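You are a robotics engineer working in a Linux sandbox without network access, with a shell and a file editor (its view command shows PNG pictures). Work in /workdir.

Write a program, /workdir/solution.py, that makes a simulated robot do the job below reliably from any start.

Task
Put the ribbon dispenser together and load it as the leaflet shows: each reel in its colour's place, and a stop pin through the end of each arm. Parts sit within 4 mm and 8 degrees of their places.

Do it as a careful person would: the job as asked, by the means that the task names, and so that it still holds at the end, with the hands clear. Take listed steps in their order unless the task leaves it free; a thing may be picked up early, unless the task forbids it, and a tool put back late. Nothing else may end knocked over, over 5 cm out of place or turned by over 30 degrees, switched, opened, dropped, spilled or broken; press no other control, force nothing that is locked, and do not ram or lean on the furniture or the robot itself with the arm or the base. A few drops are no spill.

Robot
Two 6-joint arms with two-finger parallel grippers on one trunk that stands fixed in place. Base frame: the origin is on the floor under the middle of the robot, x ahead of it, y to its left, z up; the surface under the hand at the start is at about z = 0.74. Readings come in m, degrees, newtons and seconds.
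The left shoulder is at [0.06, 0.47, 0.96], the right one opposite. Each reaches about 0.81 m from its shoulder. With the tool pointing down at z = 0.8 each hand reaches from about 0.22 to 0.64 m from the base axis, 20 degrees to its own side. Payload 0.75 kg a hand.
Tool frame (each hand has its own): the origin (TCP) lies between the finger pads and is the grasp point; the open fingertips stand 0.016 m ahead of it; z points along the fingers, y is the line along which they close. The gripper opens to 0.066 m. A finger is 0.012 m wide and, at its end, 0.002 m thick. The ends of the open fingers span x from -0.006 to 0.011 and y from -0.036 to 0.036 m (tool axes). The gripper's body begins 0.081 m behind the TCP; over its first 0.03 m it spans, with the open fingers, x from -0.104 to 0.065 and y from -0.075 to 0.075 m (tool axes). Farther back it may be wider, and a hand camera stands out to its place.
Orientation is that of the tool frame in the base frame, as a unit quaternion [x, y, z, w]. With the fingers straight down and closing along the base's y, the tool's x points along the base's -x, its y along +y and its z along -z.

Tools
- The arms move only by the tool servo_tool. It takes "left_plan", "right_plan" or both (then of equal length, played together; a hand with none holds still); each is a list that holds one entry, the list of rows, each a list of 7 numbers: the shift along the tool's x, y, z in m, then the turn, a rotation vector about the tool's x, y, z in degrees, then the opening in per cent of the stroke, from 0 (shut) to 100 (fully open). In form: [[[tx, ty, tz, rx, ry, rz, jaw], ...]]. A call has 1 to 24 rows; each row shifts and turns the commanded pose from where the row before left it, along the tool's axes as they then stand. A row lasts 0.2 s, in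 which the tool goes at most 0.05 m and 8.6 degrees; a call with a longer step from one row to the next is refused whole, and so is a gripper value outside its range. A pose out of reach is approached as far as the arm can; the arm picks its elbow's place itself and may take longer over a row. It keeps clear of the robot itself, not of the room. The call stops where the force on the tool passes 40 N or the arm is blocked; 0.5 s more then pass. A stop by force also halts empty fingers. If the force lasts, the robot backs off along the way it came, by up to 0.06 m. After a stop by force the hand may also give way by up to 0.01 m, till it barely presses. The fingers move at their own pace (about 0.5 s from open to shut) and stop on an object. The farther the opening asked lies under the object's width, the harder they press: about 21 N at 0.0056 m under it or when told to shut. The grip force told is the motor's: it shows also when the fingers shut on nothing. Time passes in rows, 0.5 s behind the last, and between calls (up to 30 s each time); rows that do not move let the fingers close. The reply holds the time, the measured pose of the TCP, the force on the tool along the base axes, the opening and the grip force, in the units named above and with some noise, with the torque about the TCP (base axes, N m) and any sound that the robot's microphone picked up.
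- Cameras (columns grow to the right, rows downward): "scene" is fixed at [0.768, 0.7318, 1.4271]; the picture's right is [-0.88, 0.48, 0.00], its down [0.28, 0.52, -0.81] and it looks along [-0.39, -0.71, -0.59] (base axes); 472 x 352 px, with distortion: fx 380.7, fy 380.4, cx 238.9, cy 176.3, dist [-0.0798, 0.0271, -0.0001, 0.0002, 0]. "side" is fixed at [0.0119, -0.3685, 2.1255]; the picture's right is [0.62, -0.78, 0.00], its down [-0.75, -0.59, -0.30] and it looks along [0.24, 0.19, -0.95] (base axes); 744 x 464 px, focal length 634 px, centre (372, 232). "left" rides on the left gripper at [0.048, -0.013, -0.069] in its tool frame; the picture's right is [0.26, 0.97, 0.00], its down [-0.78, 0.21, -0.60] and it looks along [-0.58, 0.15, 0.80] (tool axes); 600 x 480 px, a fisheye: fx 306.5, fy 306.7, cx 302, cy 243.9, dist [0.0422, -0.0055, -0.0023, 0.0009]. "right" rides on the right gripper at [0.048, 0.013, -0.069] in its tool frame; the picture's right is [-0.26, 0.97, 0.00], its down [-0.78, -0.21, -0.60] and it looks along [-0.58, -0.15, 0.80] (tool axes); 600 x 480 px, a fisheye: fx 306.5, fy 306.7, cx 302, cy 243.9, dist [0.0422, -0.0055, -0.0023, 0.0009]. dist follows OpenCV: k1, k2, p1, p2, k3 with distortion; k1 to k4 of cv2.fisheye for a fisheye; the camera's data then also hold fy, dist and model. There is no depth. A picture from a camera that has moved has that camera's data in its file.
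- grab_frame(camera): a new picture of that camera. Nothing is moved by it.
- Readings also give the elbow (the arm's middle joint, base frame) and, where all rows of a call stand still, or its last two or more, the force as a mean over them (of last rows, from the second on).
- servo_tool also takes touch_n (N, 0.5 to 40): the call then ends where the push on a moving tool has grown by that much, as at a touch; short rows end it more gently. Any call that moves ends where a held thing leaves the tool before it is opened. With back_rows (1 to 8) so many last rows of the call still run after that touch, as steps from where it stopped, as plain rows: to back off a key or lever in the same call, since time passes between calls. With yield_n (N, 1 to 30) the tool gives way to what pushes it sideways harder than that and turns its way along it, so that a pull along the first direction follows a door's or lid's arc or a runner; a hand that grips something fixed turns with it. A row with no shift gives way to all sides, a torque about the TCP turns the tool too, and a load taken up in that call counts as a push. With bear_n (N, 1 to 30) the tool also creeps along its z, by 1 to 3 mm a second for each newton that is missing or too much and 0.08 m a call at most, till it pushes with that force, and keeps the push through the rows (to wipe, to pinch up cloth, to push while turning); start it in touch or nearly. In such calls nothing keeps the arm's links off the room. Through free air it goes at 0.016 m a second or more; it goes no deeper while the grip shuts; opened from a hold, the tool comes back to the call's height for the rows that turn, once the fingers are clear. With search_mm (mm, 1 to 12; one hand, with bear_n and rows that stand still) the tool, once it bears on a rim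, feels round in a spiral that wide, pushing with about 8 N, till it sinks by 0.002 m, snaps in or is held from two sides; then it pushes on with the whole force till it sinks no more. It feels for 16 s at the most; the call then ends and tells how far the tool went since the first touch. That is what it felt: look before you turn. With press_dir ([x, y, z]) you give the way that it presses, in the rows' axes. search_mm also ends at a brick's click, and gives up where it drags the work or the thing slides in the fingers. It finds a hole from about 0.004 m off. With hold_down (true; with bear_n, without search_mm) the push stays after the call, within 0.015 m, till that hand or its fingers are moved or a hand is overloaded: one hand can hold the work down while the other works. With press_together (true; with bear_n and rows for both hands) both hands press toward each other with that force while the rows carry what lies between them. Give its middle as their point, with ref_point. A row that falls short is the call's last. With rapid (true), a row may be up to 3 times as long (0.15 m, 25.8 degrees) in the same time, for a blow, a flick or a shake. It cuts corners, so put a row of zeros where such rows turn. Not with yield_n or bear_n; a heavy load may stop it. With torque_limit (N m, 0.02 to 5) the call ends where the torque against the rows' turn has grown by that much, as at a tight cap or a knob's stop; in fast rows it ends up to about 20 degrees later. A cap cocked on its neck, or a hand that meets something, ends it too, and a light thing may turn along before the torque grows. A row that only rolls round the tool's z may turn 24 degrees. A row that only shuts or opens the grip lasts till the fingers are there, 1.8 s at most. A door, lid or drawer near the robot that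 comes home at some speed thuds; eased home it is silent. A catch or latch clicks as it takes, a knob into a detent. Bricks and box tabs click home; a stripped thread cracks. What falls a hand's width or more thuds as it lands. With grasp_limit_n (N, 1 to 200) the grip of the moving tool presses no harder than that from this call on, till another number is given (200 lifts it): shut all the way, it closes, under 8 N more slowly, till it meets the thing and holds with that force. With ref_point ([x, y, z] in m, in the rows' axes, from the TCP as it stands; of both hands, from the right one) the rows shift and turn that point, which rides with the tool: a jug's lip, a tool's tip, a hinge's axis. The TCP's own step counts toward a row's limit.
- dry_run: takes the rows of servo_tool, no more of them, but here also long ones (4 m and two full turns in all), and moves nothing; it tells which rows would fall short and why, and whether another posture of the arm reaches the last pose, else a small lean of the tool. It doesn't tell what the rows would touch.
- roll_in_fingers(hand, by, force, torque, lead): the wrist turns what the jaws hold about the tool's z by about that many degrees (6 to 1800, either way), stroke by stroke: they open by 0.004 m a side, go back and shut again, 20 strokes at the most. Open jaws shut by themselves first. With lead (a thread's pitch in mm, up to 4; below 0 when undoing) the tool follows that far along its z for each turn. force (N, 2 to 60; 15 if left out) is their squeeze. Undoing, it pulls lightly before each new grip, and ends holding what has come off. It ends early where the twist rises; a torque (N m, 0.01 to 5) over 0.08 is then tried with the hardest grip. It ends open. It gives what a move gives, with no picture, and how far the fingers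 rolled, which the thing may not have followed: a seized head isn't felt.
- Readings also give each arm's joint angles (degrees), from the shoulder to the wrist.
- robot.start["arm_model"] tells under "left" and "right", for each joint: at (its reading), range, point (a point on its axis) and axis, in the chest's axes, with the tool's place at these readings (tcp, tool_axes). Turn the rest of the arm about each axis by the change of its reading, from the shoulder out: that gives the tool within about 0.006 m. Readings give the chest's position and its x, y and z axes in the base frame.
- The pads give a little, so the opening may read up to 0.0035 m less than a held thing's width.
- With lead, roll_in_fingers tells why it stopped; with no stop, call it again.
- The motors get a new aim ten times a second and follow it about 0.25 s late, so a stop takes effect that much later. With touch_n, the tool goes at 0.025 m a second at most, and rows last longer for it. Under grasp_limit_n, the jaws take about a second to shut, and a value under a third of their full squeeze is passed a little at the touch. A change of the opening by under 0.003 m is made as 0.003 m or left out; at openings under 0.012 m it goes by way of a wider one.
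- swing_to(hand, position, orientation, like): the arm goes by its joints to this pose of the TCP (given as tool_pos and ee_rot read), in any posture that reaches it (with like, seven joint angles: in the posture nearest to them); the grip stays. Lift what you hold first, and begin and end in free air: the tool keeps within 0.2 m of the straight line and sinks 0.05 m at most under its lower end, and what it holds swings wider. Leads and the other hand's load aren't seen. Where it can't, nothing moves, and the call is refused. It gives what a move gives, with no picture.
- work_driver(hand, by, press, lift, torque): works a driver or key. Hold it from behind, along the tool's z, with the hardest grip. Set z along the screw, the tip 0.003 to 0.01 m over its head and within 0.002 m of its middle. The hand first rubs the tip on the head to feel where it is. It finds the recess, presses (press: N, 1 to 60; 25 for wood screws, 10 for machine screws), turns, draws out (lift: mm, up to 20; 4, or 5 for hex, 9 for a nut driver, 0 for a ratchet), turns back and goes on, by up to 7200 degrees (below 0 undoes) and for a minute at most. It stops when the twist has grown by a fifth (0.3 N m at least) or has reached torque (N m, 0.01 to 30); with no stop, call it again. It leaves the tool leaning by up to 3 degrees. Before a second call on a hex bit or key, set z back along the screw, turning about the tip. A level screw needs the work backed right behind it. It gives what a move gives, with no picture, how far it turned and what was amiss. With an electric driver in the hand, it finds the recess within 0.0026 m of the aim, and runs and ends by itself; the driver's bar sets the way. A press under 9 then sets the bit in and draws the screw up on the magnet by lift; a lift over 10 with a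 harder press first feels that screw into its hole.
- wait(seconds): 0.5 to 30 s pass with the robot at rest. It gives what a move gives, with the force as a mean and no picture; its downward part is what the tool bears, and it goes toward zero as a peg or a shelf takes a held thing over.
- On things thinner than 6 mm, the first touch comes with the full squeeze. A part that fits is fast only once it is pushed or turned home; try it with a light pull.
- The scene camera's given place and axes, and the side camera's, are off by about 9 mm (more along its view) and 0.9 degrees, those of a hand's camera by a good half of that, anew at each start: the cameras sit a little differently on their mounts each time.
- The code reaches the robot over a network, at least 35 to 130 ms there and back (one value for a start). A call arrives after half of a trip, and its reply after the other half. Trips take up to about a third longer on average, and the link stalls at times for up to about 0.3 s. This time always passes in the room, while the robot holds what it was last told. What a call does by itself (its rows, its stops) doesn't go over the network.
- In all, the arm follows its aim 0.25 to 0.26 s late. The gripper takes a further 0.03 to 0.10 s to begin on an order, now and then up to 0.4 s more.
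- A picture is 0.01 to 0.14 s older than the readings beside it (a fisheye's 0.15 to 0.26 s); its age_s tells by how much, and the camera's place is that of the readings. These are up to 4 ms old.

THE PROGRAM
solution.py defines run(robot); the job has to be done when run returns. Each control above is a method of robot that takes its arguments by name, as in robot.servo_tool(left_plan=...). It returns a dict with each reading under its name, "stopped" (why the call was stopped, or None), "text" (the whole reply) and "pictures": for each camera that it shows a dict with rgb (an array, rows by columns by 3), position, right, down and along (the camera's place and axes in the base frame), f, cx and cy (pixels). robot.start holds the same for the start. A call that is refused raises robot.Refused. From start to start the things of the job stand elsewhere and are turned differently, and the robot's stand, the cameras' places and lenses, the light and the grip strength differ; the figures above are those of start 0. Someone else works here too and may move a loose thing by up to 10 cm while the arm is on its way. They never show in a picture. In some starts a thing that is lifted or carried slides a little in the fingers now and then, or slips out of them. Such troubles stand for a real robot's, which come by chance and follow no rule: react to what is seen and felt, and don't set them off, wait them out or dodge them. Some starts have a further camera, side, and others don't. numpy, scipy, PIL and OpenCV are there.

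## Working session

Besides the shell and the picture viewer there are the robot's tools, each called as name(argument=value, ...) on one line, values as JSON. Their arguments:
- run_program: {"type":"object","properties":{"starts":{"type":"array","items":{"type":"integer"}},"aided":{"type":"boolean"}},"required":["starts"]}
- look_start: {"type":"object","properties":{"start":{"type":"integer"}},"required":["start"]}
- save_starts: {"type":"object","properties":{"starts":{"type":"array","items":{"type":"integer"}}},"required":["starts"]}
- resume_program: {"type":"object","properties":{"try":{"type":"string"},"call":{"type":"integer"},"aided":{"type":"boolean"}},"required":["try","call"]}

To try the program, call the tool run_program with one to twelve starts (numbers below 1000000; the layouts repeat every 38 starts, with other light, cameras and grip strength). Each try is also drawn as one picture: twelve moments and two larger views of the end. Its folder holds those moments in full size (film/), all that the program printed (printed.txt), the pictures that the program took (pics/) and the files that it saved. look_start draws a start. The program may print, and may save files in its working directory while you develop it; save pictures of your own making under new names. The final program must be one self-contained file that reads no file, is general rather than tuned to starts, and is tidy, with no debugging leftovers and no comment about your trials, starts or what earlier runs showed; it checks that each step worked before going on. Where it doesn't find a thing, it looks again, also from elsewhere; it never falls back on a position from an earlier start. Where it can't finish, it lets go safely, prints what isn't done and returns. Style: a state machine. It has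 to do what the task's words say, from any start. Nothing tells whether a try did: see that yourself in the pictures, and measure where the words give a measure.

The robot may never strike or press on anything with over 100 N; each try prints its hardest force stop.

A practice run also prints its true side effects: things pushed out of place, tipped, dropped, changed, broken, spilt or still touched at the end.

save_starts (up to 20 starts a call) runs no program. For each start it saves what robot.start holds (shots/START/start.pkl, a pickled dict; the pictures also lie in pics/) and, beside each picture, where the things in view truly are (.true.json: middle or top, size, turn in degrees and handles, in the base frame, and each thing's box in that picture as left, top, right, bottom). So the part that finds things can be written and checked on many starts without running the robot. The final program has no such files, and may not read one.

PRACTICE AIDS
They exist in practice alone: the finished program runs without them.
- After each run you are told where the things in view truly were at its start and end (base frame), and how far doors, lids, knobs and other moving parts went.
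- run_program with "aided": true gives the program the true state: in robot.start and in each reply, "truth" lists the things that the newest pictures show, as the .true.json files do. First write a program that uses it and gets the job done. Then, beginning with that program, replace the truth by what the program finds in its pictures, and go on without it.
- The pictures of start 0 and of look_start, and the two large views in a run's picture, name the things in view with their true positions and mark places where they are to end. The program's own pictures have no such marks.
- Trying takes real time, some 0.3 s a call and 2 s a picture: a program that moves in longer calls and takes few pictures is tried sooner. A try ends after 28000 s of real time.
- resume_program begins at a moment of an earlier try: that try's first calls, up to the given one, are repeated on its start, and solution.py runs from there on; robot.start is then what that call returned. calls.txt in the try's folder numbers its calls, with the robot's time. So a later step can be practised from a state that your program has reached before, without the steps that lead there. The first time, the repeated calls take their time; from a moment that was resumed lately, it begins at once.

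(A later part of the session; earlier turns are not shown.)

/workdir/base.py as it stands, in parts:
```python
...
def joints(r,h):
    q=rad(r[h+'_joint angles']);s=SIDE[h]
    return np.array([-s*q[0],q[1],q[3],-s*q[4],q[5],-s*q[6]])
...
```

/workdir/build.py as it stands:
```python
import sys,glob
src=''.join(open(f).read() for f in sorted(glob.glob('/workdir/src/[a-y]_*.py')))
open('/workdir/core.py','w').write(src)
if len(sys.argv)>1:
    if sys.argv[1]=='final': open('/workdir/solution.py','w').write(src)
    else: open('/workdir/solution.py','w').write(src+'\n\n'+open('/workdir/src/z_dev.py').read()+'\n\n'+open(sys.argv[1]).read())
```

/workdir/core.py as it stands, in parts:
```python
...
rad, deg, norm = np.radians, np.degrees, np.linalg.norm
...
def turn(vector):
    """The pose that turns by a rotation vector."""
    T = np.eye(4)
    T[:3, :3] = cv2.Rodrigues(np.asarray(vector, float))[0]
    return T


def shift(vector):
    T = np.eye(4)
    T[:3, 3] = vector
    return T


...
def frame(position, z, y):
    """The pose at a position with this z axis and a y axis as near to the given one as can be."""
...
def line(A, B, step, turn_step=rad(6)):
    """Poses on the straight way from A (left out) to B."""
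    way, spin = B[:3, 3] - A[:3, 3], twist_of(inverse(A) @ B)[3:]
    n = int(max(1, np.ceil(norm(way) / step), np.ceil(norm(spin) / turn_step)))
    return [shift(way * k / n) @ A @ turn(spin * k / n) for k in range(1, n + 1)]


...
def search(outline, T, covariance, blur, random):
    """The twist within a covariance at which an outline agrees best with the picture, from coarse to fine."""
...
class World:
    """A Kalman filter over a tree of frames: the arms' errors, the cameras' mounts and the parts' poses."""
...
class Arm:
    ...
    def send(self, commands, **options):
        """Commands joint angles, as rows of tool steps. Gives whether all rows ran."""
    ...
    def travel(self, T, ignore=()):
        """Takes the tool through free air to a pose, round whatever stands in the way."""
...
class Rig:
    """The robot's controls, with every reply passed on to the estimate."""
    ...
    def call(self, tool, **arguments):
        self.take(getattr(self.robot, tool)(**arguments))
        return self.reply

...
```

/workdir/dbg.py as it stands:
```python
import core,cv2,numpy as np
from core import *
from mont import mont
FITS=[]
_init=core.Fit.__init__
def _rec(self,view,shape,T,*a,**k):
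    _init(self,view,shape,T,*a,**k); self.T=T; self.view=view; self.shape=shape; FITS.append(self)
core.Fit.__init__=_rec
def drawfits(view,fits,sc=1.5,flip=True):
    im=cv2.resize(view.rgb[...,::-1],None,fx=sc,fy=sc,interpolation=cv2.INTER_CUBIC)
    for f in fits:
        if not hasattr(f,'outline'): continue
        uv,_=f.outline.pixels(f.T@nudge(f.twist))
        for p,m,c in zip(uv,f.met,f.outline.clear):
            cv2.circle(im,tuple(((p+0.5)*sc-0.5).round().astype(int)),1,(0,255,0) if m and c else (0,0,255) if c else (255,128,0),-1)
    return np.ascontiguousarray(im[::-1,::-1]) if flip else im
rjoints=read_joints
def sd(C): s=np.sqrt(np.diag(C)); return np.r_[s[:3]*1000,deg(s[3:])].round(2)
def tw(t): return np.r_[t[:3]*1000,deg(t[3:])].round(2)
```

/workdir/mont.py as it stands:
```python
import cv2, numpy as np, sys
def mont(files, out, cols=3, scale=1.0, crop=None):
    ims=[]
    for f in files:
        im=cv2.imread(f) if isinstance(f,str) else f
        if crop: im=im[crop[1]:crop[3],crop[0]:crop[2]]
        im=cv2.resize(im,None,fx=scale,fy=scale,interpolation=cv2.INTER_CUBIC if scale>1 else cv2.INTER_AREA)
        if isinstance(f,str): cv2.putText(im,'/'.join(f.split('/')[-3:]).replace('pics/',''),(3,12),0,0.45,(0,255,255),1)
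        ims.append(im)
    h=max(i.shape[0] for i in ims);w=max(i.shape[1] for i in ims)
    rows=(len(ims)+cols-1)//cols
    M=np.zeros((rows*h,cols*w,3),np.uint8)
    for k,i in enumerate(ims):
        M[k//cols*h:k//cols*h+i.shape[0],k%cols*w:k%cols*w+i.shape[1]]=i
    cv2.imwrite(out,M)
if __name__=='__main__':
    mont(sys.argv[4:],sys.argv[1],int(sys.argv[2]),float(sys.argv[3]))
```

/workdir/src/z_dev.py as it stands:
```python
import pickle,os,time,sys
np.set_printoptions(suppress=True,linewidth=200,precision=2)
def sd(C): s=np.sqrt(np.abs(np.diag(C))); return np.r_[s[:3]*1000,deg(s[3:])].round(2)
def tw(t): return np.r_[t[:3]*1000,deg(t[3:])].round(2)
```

run_program(starts=[8,20,15])

```text
start 8: the program ran to its end; ended at 99 s after 71 calls; force stops 0; side effects: none; picture: runs/010_start8/film.png
truly, at the start (base frame, m): dispenser foot middle [0.566, -0.017, 0.754], turned -85.0 degrees; dispenser upright middle [0.695, 0.274, 0.806], turned 156.0 degrees; ribbon reel middle [0.51, 0.396, 0.77], turned -99.0 degrees; ribbon reel middle [0.408, -0.406, 0.77], turned -93.0 degrees; ribbon reel middle [0.457, 0.318, 0.77], turned 43.0 degrees; ribbon reel middle [0.492, -0.41, 0.771], turned -93.0 degrees; ribbon reel middle [0.4, 0.239, 0.77], turned -99.0 degrees; ribbon reel middle [0.416, -0.234, 0.77], turned -93.0 degrees; ribbon reel middle [0.427, 0.409, 0.77], turned -99.0 degrees; ribbon reel middle [0.483, 0.226, 0.77], turned -99.0 degrees; ribbon reel middle [0.481, -0.315, 0.77], turned -142.0 degrees; ribbon reel middle [0.5, -0.238, 0.77], turned -93.0 degrees; stop pin middle [0.638, -0.255, 0.761], turned -93.0 degrees; stop pin middle [0.636, -0.305, 0.761], turned -93.0 degrees; stop pin middle [0.634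, -0.355, 0.761], turned -93.0 degrees; stop pin middle [0.631, -0.405, 0.761], turned -93.0 degrees
truly, at the end (base frame, m): dispenser foot middle [0.566, -0.017, 0.754], turned -85.0 degrees; dispenser upright middle [0.695, 0.274, 0.806], turned 156.0 degrees; ribbon reel middle [0.51, 0.396, 0.77], turned -99.0 degrees; ribbon reel middle [0.408, -0.406, 0.77], turned -93.0 degrees; ribbon reel middle [0.457, 0.318, 0.77], turned 43.0 degrees; ribbon reel middle [0.492, -0.41, 0.771], turned -93.0 degrees; ribbon reel middle [0.4, 0.239, 0.77], turned -99.0 degrees; ribbon reel middle [0.416, -0.234, 0.77], turned -93.0 degrees; ribbon reel middle [0.427, 0.409, 0.77], turned -99.0 degrees; ribbon reel middle [0.483, 0.226, 0.77], turned -99.0 degrees; ribbon reel middle [0.481, -0.315, 0.77], turned -142.0 degrees; ribbon reel middle [0.5, -0.238, 0.77], turned -93.0 degrees; stop pin middle [0.638, -0.255, 0.761], turned -93.0 degrees; stop pin middle [0.636, -0.305, 0.761], turned -93.0 degrees; stop pin middle [0.634, -0.355, 0.761], turned -93.0 degrees; stop pin middle [0.631, -0.405, 0.761], turned -93.0 degrees
left [ 0.67  0.34 -3.74  0.36 -0.51  0.28] True [ 0.02 -1.19 -0.23  0.05 -0.4   0.28]
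left [-0.   -0.89  1.52 -0.19  0.99 -0.52] True [ 0.07 -0.49 -0.59 -0.29  0.21 -0.16]
left [-0.81  0.5  -2.9  -0.13 -0.57  0.06] True [ 0.06 -0.58 -1.04  0.11  0.33 -0.12]
left [-0.57 -1.95 -0.56  0.06 -0.49  0.46] True [-0.08 -1.1  -0.25 -0.13 -0.37  0.13]
left [-1.03  1.5   2.64 -0.28  0.94 -0.28] True [-0.06 -0.23 -0.31  0.24 -0.26 -0.11]
right [ 0.29 -3.6  -6.64 -0.36 -0.81  0.42] True [ 0.04 -1.4   0.31 -0.12 -0.52  0.23]
right [-0.44  2.59  0.53  0.02  0.65 -0.3 ] True [ 0.2  -0.7  -0.25  0.23 -0.1   0.08]
right [-0.51 -2.67 -1.6  -0.08 -0.68  0.23] True [-0.02 -1.31  0.29 -0.13 -0.63  0.04]
right [ 0.37  0.39 -1.56 -0.24 -0.24 -0.29] True [-0.1  -1.51  0.32  0.19 -0.61 -0.27]
right [-2.69 -1.27  1.2   0.1   1.54  0.13] True [-0.15  0.11 -0.52 -0.05  0.13 -0.18]
[-0.61 -2.58 -9.83] [-0.97  0.72 -3.48] [-0.21  0.4  -0.42] [2.16 1.31 2.54] [ 0.42 -1.64  2.62] [0.45 0.95 1.72] [-0.25 -0.02  0.2 ]
[-1.95  4.32  2.73] [ 1.51 -0.18  1.53] [-0.05  1.02  1.37] [-1.34 -0.78 -1.61] [-0.17  0.91 -1.77] [ 0.43 -1.07 -1.4 ] [1.12 0.59 0.08]
[ 1.23  2.57 -0.71] [-0.86 -1.83 -0.85] [ 0.89  1.77 -0.57] [-0.96 -0.54 -0.28] [ 2.27  0.42 -0.28] [-1.08 -0.2  -0.15] [1.39 0.05 0.04]
[ 4.13  2.75 -4.07] [ 0.64 -0.08 -0.07] [-2.14 -0.81  0.6 ] [0.76 0.03 0.71] [1.41 0.28 0.83] [-0.44 -0.67  0.98] [ 1.96 -0.43 -0.08]
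[ 3.42 -1.92  2.73] [-0.45 -1.52  1.71] [1.23 1.1  1.53] [-1.94 -0.97 -0.21] [ 0.18 -0.48 -1.31] [ 1.41  1.96 -1.43] [ 0.61 -0.86 -0.05]
[-2.88  2.45 -0.82] [ 1.73 -0.34 -0.7 ] [-0.08  1.13 -0.6 ] [-0.42 -1.72 -0.6 ] [-0.8   0.19 -0.58] [ 0.14  0.75 -0.41] [ 1.59 -0.5  -0.12]

start 20: the program ran to its end; ended at 97 s after 68 calls; force stops 0; side effects: none; picture: runs/010_start20/film.png
truly, at the start (base frame, m): dispenser foot middle [0.628, 0.1, 0.754], turned -3.0 degrees; dispenser upright middle [0.591, 0.366, 0.81], turned -83.0 degrees; ribbon reel middle [0.471, 0.439, 0.77], turned -83.0 degrees; ribbon reel middle [0.407, -0.371, 0.77], turned -90.0 degrees; ribbon reel middle [0.377, 0.327, 0.77], turned 106.0 degrees; ribbon reel middle [0.491, -0.371, 0.77], turned -90.0 degrees; ribbon reel middle [0.408, 0.258, 0.77], turned -83.0 degrees; ribbon reel middle [0.407, -0.199, 0.77], turned -90.0 degrees; ribbon reel middle [0.388, 0.429, 0.77], turned -83.0 degrees; ribbon reel middle [0.491, 0.268, 0.77], turned -83.0 degrees; ribbon reel middle [0.407, -0.285, 0.77], turned -90.0 degrees; ribbon reel middle [0.491, -0.199, 0.77], turned -90.0 degrees; stop pin middle [0.63, -0.21, 0.761], turned -90.0 degrees; stop pin middle [0.63, -0.26, 0.761], turned -90.0 degrees; stop pin middle [0.63, -0.31, 0.761], turned -90.0 degrees; stop pin middle [0.63, -0.36, 0.761], turned -90.0 degrees
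truly, at the end (base frame, m): dispenser foot middle [0.628, 0.1, 0.754], turned -3.0 degrees; dispenser upright middle [0.591, 0.366, 0.81], turned -83.0 degrees; ribbon reel middle [0.471, 0.439, 0.77], turned -83.0 degrees; ribbon reel middle [0.407, -0.371, 0.77], turned -90.0 degrees; ribbon reel middle [0.377, 0.327, 0.77], turned 106.0 degrees; ribbon reel middle [0.491, -0.371, 0.77], turned -90.0 degrees; ribbon reel middle [0.408, 0.258, 0.77], turned -83.0 degrees; ribbon reel middle [0.407, -0.199, 0.77], turned -90.0 degrees; ribbon reel middle [0.388, 0.429, 0.77], turned -83.0 degrees; ribbon reel middle [0.491, 0.268, 0.77], turned -83.0 degrees; ribbon reel middle [0.407, -0.285, 0.77], turned -90.0 degrees; ribbon reel middle [0.491, -0.199, 0.77], turned -90.0 degrees; stop pin middle [0.63, -0.21, 0.761], turned -90.0 degrees; stop pin middle [0.63, -0.26, 0.761], turned -90.0 degrees; stop pin middle [0.63, -0.31, 0.761], turned -90.0 degrees; stop pin middle [0.63, -0.36, 0.761], turned -90.0 degrees
left [ 1.93 -0.71 -4.13  0.08 -0.11  0.31] True [-0.14 -0.59 -1.39 -0.04  0.63  0.06]
left [ 1.23  1.19  3.89  0.04  0.25 -0.24] True [-0.03 -0.8  -0.44 -0.19  0.09 -0.01]
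left [-0.66 -0.64 -0.81  0.05 -0.32  0.04] True [-0.1  -0.79 -0.62 -0.08 -0.05 -0.04]
left [-0.24  0.95 -2.12 -0.06 -0.33  0.17] True [ 0.   -0.8  -1.03 -0.12  0.04  0.24]
left [ 0.97  0.62  4.72 -0.31  1.14 -0.2 ] True [-0.22 -0.21 -0.52  0.29  0.04 -0.18]
right [ 3.5   1.52 -8.   -0.37 -0.63  0.33] True [ 0.14 -0.74 -1.16 -0.02  0.12  0.3 ]
right [ 1.96 -2.52  3.06  0.19  0.87  0.04] True [-0.2  -0.76 -0.52  0.22  0.37 -0.04]
right [-0.82  1.61 -0.54 -0.08 -0.76 -0.06] True [ 0.06 -0.91 -0.48 -0.08 -0.24  0.1 ]
right [ 0.38  1.45 -0.66 -0.12 -0.12 -0.25] True [ 0.14 -1.23 -0.05  0.09 -0.42 -0.03]
right [-1.24 -0.9   1.24  0.01  1.1   0.33] True [ 0.02 -0.21 -0.49 -0.02  0.09  0.18]
[-2.36 -0.86 -9.46] [ 0.58  1.32 -2.95] [ 1.1  -0.3   0.61] [-0.26 -0.36  1.22] [1.99 0.91 1.31] [-2.23  0.3   1.61] [ 0.13 -0.5   0.05]
[-3.24  2.19  4.82] [2.1  0.72 1.62] [0.16 0.75 1.03] [-0.06 -0.01 -0.06] [0.98 0.63 0.23]
[0.79 1.82 0.31] [-2.4   0.23 -1.06] [ 0.23 -0.64 -1.28] [ 0.55  0.61 -1.2 ] [-0.67  0.2  -1.12] [-0.73  0.16 -0.82] [1.54 0.12 0.1 ]
[ 3.64  3.31 -4.05] [1.57 0.28 1.73] [1.23 0.05 1.79] [-0.17 -1.03  1.15] [1.23 0.88 0.37] [-1.09 -0.68  0.08] [ 2.31 -0.57  0.05]
[ 2.43 -4.87  1.15] [0.29 0.74 1.17] [-0.43  0.54 -0.79] [ 0.11 -0.67 -0.79] [ 0.07  1.02 -0.88] [ 0.23 -0.31 -0.76] [ 1.4  -1.08  0.22]
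[-3.09  2.29 -0.34] [-0.5   0.88  0.19] [ 0.51 -0.01  0.13] [ 0.69 -0.73  0.28] [ 0.71 -0.73  0.37] [-1.14 -0.01  0.56] [ 2.02 -0.76  0.08]

start 15: the program ran to its end; ended at 93 s after 71 calls; force stops 0; side effects: none; picture: runs/010_start15/film.png
truly, at the start (base frame, m): dispenser foot middle [0.447, -0.042, 0.754], turned 134.0 degrees; dispenser upright middle [0.608, 0.298, 0.806], turned 70.0 degrees; ribbon reel middle [0.391, 0.371, 0.77], turned -90.0 degrees; ribbon reel middle [0.294, -0.408, 0.77], turned -92.0 degrees; ribbon reel middle [0.297, 0.285, 0.77], turned 147.0 degrees; ribbon reel middle [0.378, -0.411, 0.77], turned -92.0 degrees; ribbon reel middle [0.307, 0.199, 0.77], turned -90.0 degrees; ribbon reel middle [0.3, -0.236, 0.77], turned -92.0 degrees; ribbon reel middle [0.307, 0.371, 0.77], turned -90.0 degrees; ribbon reel middle [0.391, 0.199, 0.77], turned -90.0 degrees; ribbon reel middle [0.297, -0.322, 0.77], turned -92.0 degrees; ribbon reel middle [0.384, -0.239, 0.77], turned -92.0 degrees; stop pin middle [0.523, -0.255, 0.761], turned -92.0 degrees; stop pin middle [0.521, -0.305, 0.761], turned -92.0 degrees; stop pin middle [0.519, -0.355, 0.761], turned -92.0 degrees; stop pin middle [0.517, -0.405, 0.761], turned -92.0 degrees
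truly, at the end (base frame, m): dispenser foot middle [0.447, -0.042, 0.754], turned 134.0 degrees; dispenser upright middle [0.608, 0.298, 0.806], turned 70.0 degrees; ribbon reel middle [0.391, 0.371, 0.77], turned -90.0 degrees; ribbon reel middle [0.294, -0.408, 0.77], turned -92.0 degrees; ribbon reel middle [0.297, 0.285, 0.77], turned 147.0 degrees; ribbon reel middle [0.378, -0.411, 0.77], turned -92.0 degrees; ribbon reel middle [0.307, 0.199, 0.77], turned -90.0 degrees; ribbon reel middle [0.3, -0.236, 0.77], turned -92.0 degrees; ribbon reel middle [0.307, 0.371, 0.77], turned -90.0 degrees; ribbon reel middle [0.391, 0.199, 0.77], turned -90.0 degrees; ribbon reel middle [0.297, -0.322, 0.77], turned -92.0 degrees; ribbon reel middle [0.384, -0.239, 0.77], turned -92.0 degrees; stop pin middle [0.523, -0.255, 0.761], turned -92.0 degrees; stop pin middle [0.521, -0.305, 0.761], turned -92.0 degrees; stop pin middle [0.519, -0.355, 0.761], turned -92.0 degrees; stop pin middle [0.517, -0.405, 0.761], turned -92.0 degrees
left [ 0.94  0.99 -2.57  0.19 -0.39  0.13] True [ 0.02 -1.35  0.29  0.12 -0.56  0.2 ]
left [ 0.02 -2.99 -1.52 -0.1   0.6  -0.25] True [-0.27 -0.69 -0.64 -0.15  0.26 -0.37]
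left [-1.26  3.18 -1.46  0.08 -0.08 -0.06] True [ 0.18 -0.85 -0.62 -0.08  0.34 -0.  ]
left [-1.84 -1.5  -0.26 -0.19 -0.57  0.15] True [-0.04 -1.13 -0.17 -0.12 -0.41 -0.09]
left [-1.52  0.16  1.44  0.11  1.13 -0.22] True [-0.04 -0.04 -0.62 -0.12  0.07 -0.3 ]
right [ 1.53 -1.06 -7.63 -0.51 -0.81  0.51] True [ 0.02 -0.87 -0.71 -0.03 -0.04  0.23]
right [ 1.11  0.2   2.35  0.1   0.44 -0.08] True [ 0.1  -0.76 -0.37  0.13 -0.07  0.19]
right [-0.11 -0.14 -1.98 -0.01 -0.35  0.03] True [ 0.12 -0.89 -0.59 -0.04 -0.02  0.25]
right [-0.05  0.33  0.21 -0.   -0.29 -0.48] True [ 0.11 -1.26  0.1   0.06 -0.6  -0.19]
right [-1.75  0.08  1.35  0.01  1.04  0.43] True [ 0.3  -0.2  -0.34 -0.04 -0.19  0.43]
[ -1.51  -1.98 -10.6 ] [-1.75  1.55 -3.43] [0.   0.07 1.61] [1.23 0.27 2.84] [2.47 0.14 2.63] [1.06 0.17 1.24] [-0.32  0.26  0.14]
[-5.    3.29  2.69] [ 2.4  -0.27 -0.09] [-2.1   0.05 -0.56] [-1.16  0.39 -1.52] [ 1.02 -0.35 -1.28] [-0.02  0.61 -1.22] [ 0.47  0.49 -0.18]
[ 0.99  1.19 -0.76] [-0.72  0.05 -0.43] [ 1.14  0.39 -0.32] [-0.31  0.07 -0.14] [-0.4   0.09 -0.04] [-0.99 -0.07  0.15] [1.14 0.08 0.06]
[ 4.21  3.15 -3.57] [-1.22  0.15 -2.46] [-0.94  0.05  1.78] [ 0.48 -0.05  2.91] [2.29 0.05 2.62] [0.57 0.54 2.6 ] [ 1.49 -0.06  0.16]
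[ 2.82 -4.48  1.73] [-0.85 -0.86 -1.2 ] [ 1.02  0.89 -1.62] [-0.51  0.34 -1.2 ] [-0.45 -0.27  0.21] [ 0.91 -0.37  0.51] [ 0.96 -0.93  0.07]
[-3.    3.3   0.83] [ 0.29 -0.85  1.15] [ 0.29 -0.44  1.26] [ 0.4  -0.35  1.45] [0.13 1.95 1.32] [-1.36  1.1  -0.73] [ 1.39 -0.92 -0.06]
```

```bash
cd /workdir && cat > exp2.py <<'E'
def run(robot):
    W=World(); rig=Rig(robot,W); R=[]
    def tp(x,y,z,tilt,yaw): return shift([x,y,z])@turn(Z*rad(yaw))@turn(Y*rad(-tilt))@frame(0*Z,-Z,Y)
    rig.arms['right'].travel(tp(0.25,-0.42,1.05,0,20))
    a=rig.arms['left']; a.travel(tp(0.4,0.15,0.95,10,-30)); a.travel(tp(0.42,0.13,0.93,10,-30))
    def rec(tag): R.append((tag,rig.reply['time'],a.command.copy(),a.chain.joints.copy(),a.force))
    rec('arrive')
    for s in (0.5,0.5,1,2,4,8): rig.call('wait',seconds=s); rec('wait')
    for j in (4,3,1,2,0):
        st=rad(0.1 if j>2 else 0.15)
        for d in [1]*12+[-1]*18+[1]*12:
            c=a.command.copy(); c[j]+=d*st; a.send([c]); rec(j)
    for k in range(8):
        c=a.command.copy(); c[4]+=rad(1.0)*(-1)**k; a.send([c]); rec('big')
        rig.call('wait',seconds=1); rec('big')
    pickle.dump(R,open('rec.pkl','wb'))
E
python3 build.py exp2.py
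cat > t14.py <<'E'
from dbg import *
import pickle,glob
from PIL import Image
R=pickle.load(open(sorted(glob.glob('runs/*/rec.pkl'))[-1],'rb'))
C=deg(np.array([r[2] for r in R]));Q=deg(np.array([r[3] for r in R]))
im=np.full((6*160,len(R)*6,3),255,np.uint8)
for j in range(6):
    m=Q[:,j].mean()
    for v in np.arange(-1.5,1.6,.5): cv2.line(im,(0,int(j*160+80-v*50)),(9999,int(j*160+80-v*50)),(225,225,225))
    for A,c in ((C,(255,0,0)),(Q,(0,0,255))):
        cv2.polylines(im,[np.c_[np.arange(len(R))*6,j*160+80-(A[:,j]-m)*50].astype(np.int32)],False,c,1,cv2.LINE_AA)
cv2.imwrite('v/a.png',im)
E
```

```text
(no output)
```

run_program(starts=[15])

```text
start 15: the program ran to its end; ended at 210 s after 237 calls; force stops 0; side effects: none; picture: runs/011_start15/film.png
truly, at the start (base frame, m): dispenser foot middle [0.447, -0.042, 0.754], turned 134.0 degrees; dispenser upright middle [0.608, 0.298, 0.806], turned 70.0 degrees; ribbon reel middle [0.391, 0.371, 0.77], turned -90.0 degrees; ribbon reel middle [0.294, -0.408, 0.77], turned -92.0 degrees; ribbon reel middle [0.297, 0.285, 0.77], turned 147.0 degrees; ribbon reel middle [0.378, -0.411, 0.77], turned -92.0 degrees; ribbon reel middle [0.307, 0.199, 0.77], turned -90.0 degrees; ribbon reel middle [0.3, -0.236, 0.77], turned -92.0 degrees; ribbon reel middle [0.307, 0.371, 0.77], turned -90.0 degrees; ribbon reel middle [0.391, 0.199, 0.77], turned -90.0 degrees; ribbon reel middle [0.297, -0.322, 0.77], turned -92.0 degrees; ribbon reel middle [0.384, -0.239, 0.77], turned -92.0 degrees; stop pin middle [0.523, -0.255, 0.761], turned -92.0 degrees; stop pin middle [0.521, -0.305, 0.761], turned -92.0 degrees; stop pin middle [0.519, -0.355, 0.761], turned -92.0 degrees; stop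 pin middle [0.517, -0.405, 0.761], turned -92.0 degrees
truly, at the end (base frame, m): dispenser foot middle [0.447, -0.042, 0.754], turned 134.0 degrees; dispenser upright middle [0.608, 0.298, 0.806], turned 70.0 degrees; ribbon reel middle [0.391, 0.371, 0.77], turned -90.0 degrees; ribbon reel middle [0.294, -0.408, 0.77], turned -92.0 degrees; ribbon reel middle [0.297, 0.285, 0.77], turned 147.0 degrees; ribbon reel middle [0.378, -0.411, 0.77], turned -92.0 degrees; ribbon reel middle [0.307, 0.199, 0.77], turned -90.0 degrees; ribbon reel middle [0.3, -0.236, 0.77], turned -92.0 degrees; ribbon reel middle [0.307, 0.371, 0.77], turned -90.0 degrees; ribbon reel middle [0.391, 0.199, 0.77], turned -90.0 degrees; ribbon reel middle [0.297, -0.322, 0.77], turned -92.0 degrees; ribbon reel middle [0.384, -0.239, 0.77], turned -92.0 degrees; stop pin middle [0.523, -0.255, 0.761], turned -92.0 degrees; stop pin middle [0.521, -0.305, 0.761], turned -92.0 degrees; stop pin middle [0.519, -0.355, 0.761], turned -92.0 degrees; stop pin middle [0.517, -0.405, 0.761], turned -92.0 degrees
```

```bash
cd /workdir && python3 t14.py
```

```text
(no output)
```

View /workdir/v/a.png

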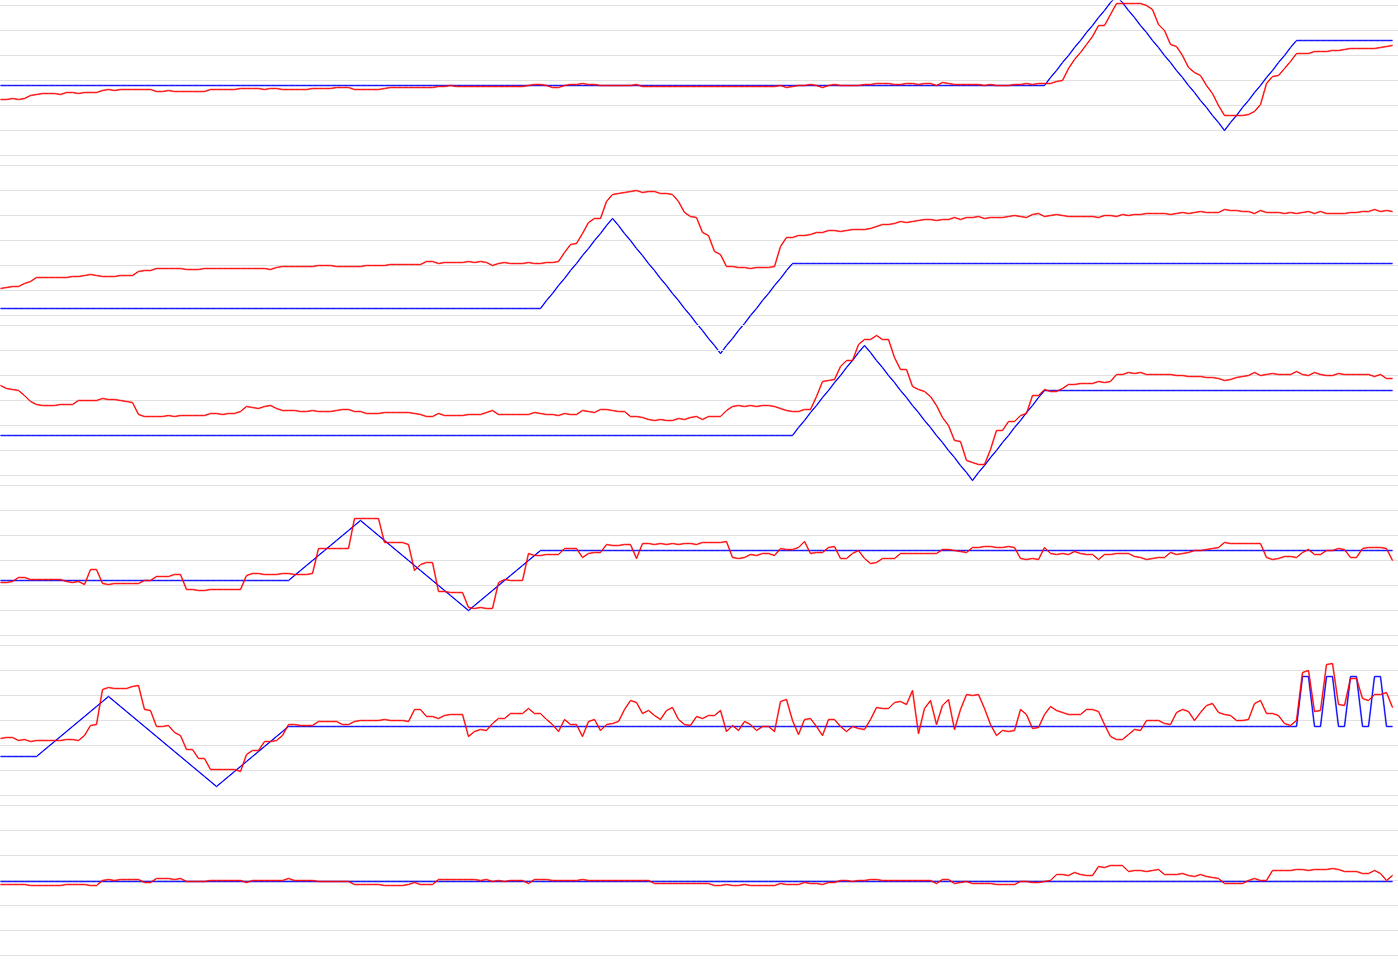

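```bash
cd /workdir && sed -i 's/c=a.command.copy(); c\[j\]+=d\*st; a.send(\[c\]); rec(j)/a.command[j]+=d*st; a.anchor(); rec(j)/; s/c=a.command.copy(); c\[4\]+=rad(1.0)\*(-1)\*\*k; a.send(\[c\]); rec(.big.)/a.command[4]+=rad(1.0)*(-1)**k; a.anchor(); rec("big")/' exp2.py && cat exp2.py | tail -8 && python3 build.py exp2.py
```

```text
    for j in (4,3,1,2,0):
        st=rad(0.1 if j>2 else 0.15)
        for d in [1]*12+[-1]*18+[1]*12:
            a.command[j]+=d*st; a.anchor(); rec(j)
    for k in range(8):
        a.command[4]+=rad(1.0)*(-1)**k; a.anchor(); rec("big")
        rig.call('wait',seconds=1); rec('big')
    pickle.dump(R,open('rec.pkl','wb'))
```

run_program(starts=[15])

```text
start 15: the program ran to its end; ended at 209 s after 237 calls; force stops 0; side effects: none; picture: runs/012_start15/film.png
truly, at the start (base frame, m): dispenser foot middle [0.447, -0.042, 0.754], turned 134.0 degrees; dispenser upright middle [0.608, 0.298, 0.806], turned 70.0 degrees; ribbon reel middle [0.391, 0.371, 0.77], turned -90.0 degrees; ribbon reel middle [0.294, -0.408, 0.77], turned -92.0 degrees; ribbon reel middle [0.297, 0.285, 0.77], turned 147.0 degrees; ribbon reel middle [0.378, -0.411, 0.77], turned -92.0 degrees; ribbon reel middle [0.307, 0.199, 0.77], turned -90.0 degrees; ribbon reel middle [0.3, -0.236, 0.77], turned -92.0 degrees; ribbon reel middle [0.307, 0.371, 0.77], turned -90.0 degrees; ribbon reel middle [0.391, 0.199, 0.77], turned -90.0 degrees; ribbon reel middle [0.297, -0.322, 0.77], turned -92.0 degrees; ribbon reel middle [0.384, -0.239, 0.77], turned -92.0 degrees; stop pin middle [0.523, -0.255, 0.761], turned -92.0 degrees; stop pin middle [0.521, -0.305, 0.761], turned -92.0 degrees; stop pin middle [0.519, -0.355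, 0.761], turned -92.0 degrees; stop pin middle [0.517, -0.405, 0.761], turned -92.0 degrees
truly, at the end (base frame, m): dispenser foot middle [0.447, -0.042, 0.754], turned 134.0 degrees; dispenser upright middle [0.608, 0.298, 0.806], turned 70.0 degrees; ribbon reel middle [0.391, 0.371, 0.77], turned -90.0 degrees; ribbon reel middle [0.294, -0.408, 0.77], turned -92.0 degrees; ribbon reel middle [0.297, 0.285, 0.77], turned 147.0 degrees; ribbon reel middle [0.378, -0.411, 0.77], turned -92.0 degrees; ribbon reel middle [0.307, 0.199, 0.77], turned -90.0 degrees; ribbon reel middle [0.3, -0.236, 0.77], turned -92.0 degrees; ribbon reel middle [0.307, 0.371, 0.77], turned -90.0 degrees; ribbon reel middle [0.391, 0.199, 0.77], turned -90.0 degrees; ribbon reel middle [0.297, -0.322, 0.77], turned -92.0 degrees; ribbon reel middle [0.384, -0.239, 0.77], turned -92.0 degrees; stop pin middle [0.523, -0.255, 0.761], turned -92.0 degrees; stop pin middle [0.521, -0.305, 0.761], turned -92.0 degrees; stop pin middle [0.519, -0.355, 0.761], turned -92.0 degrees; stop pin middle [0.517, -0.405, 0.761], turned -92.0 degrees
```

```bash
cd /workdir && python3 t14.py
```

```text
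(no output)
```

View /workdir/v/a.png

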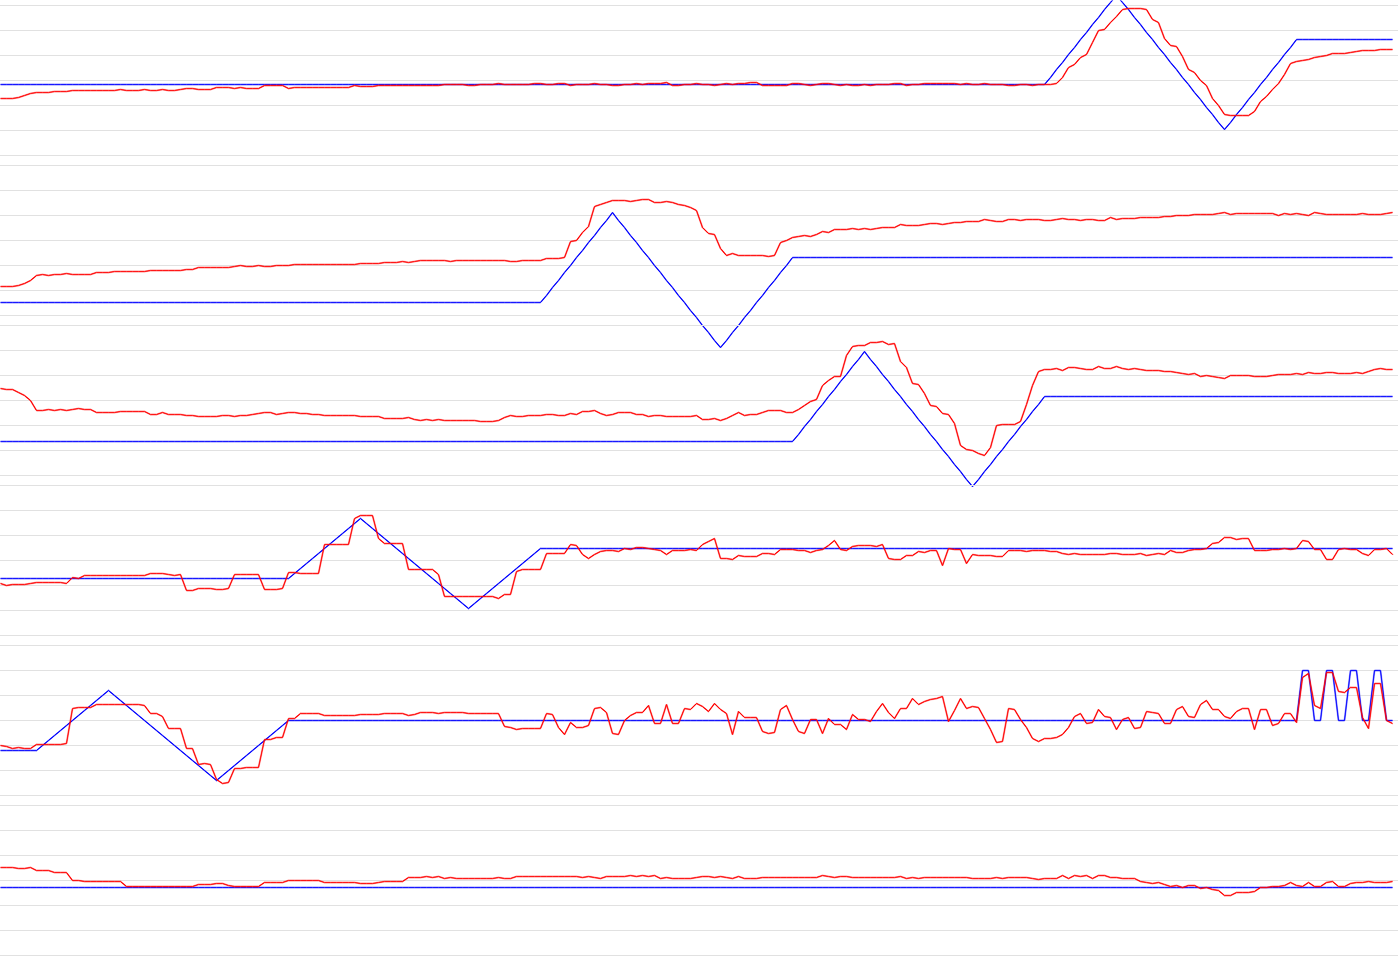

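```bash
cd /workdir
python3 - <<'E'
from dbg import *
import pickle
V=pickle.load(open('runs/010_start8/views.pkl','rb'))
mont([np.ascontiguousarray(v[0]['rgb'][::-1,::-1,::-1]) for v in V[:4]+V[5:9]],'v/a.png',4,0.75)
E
```

```text
(no output)
```

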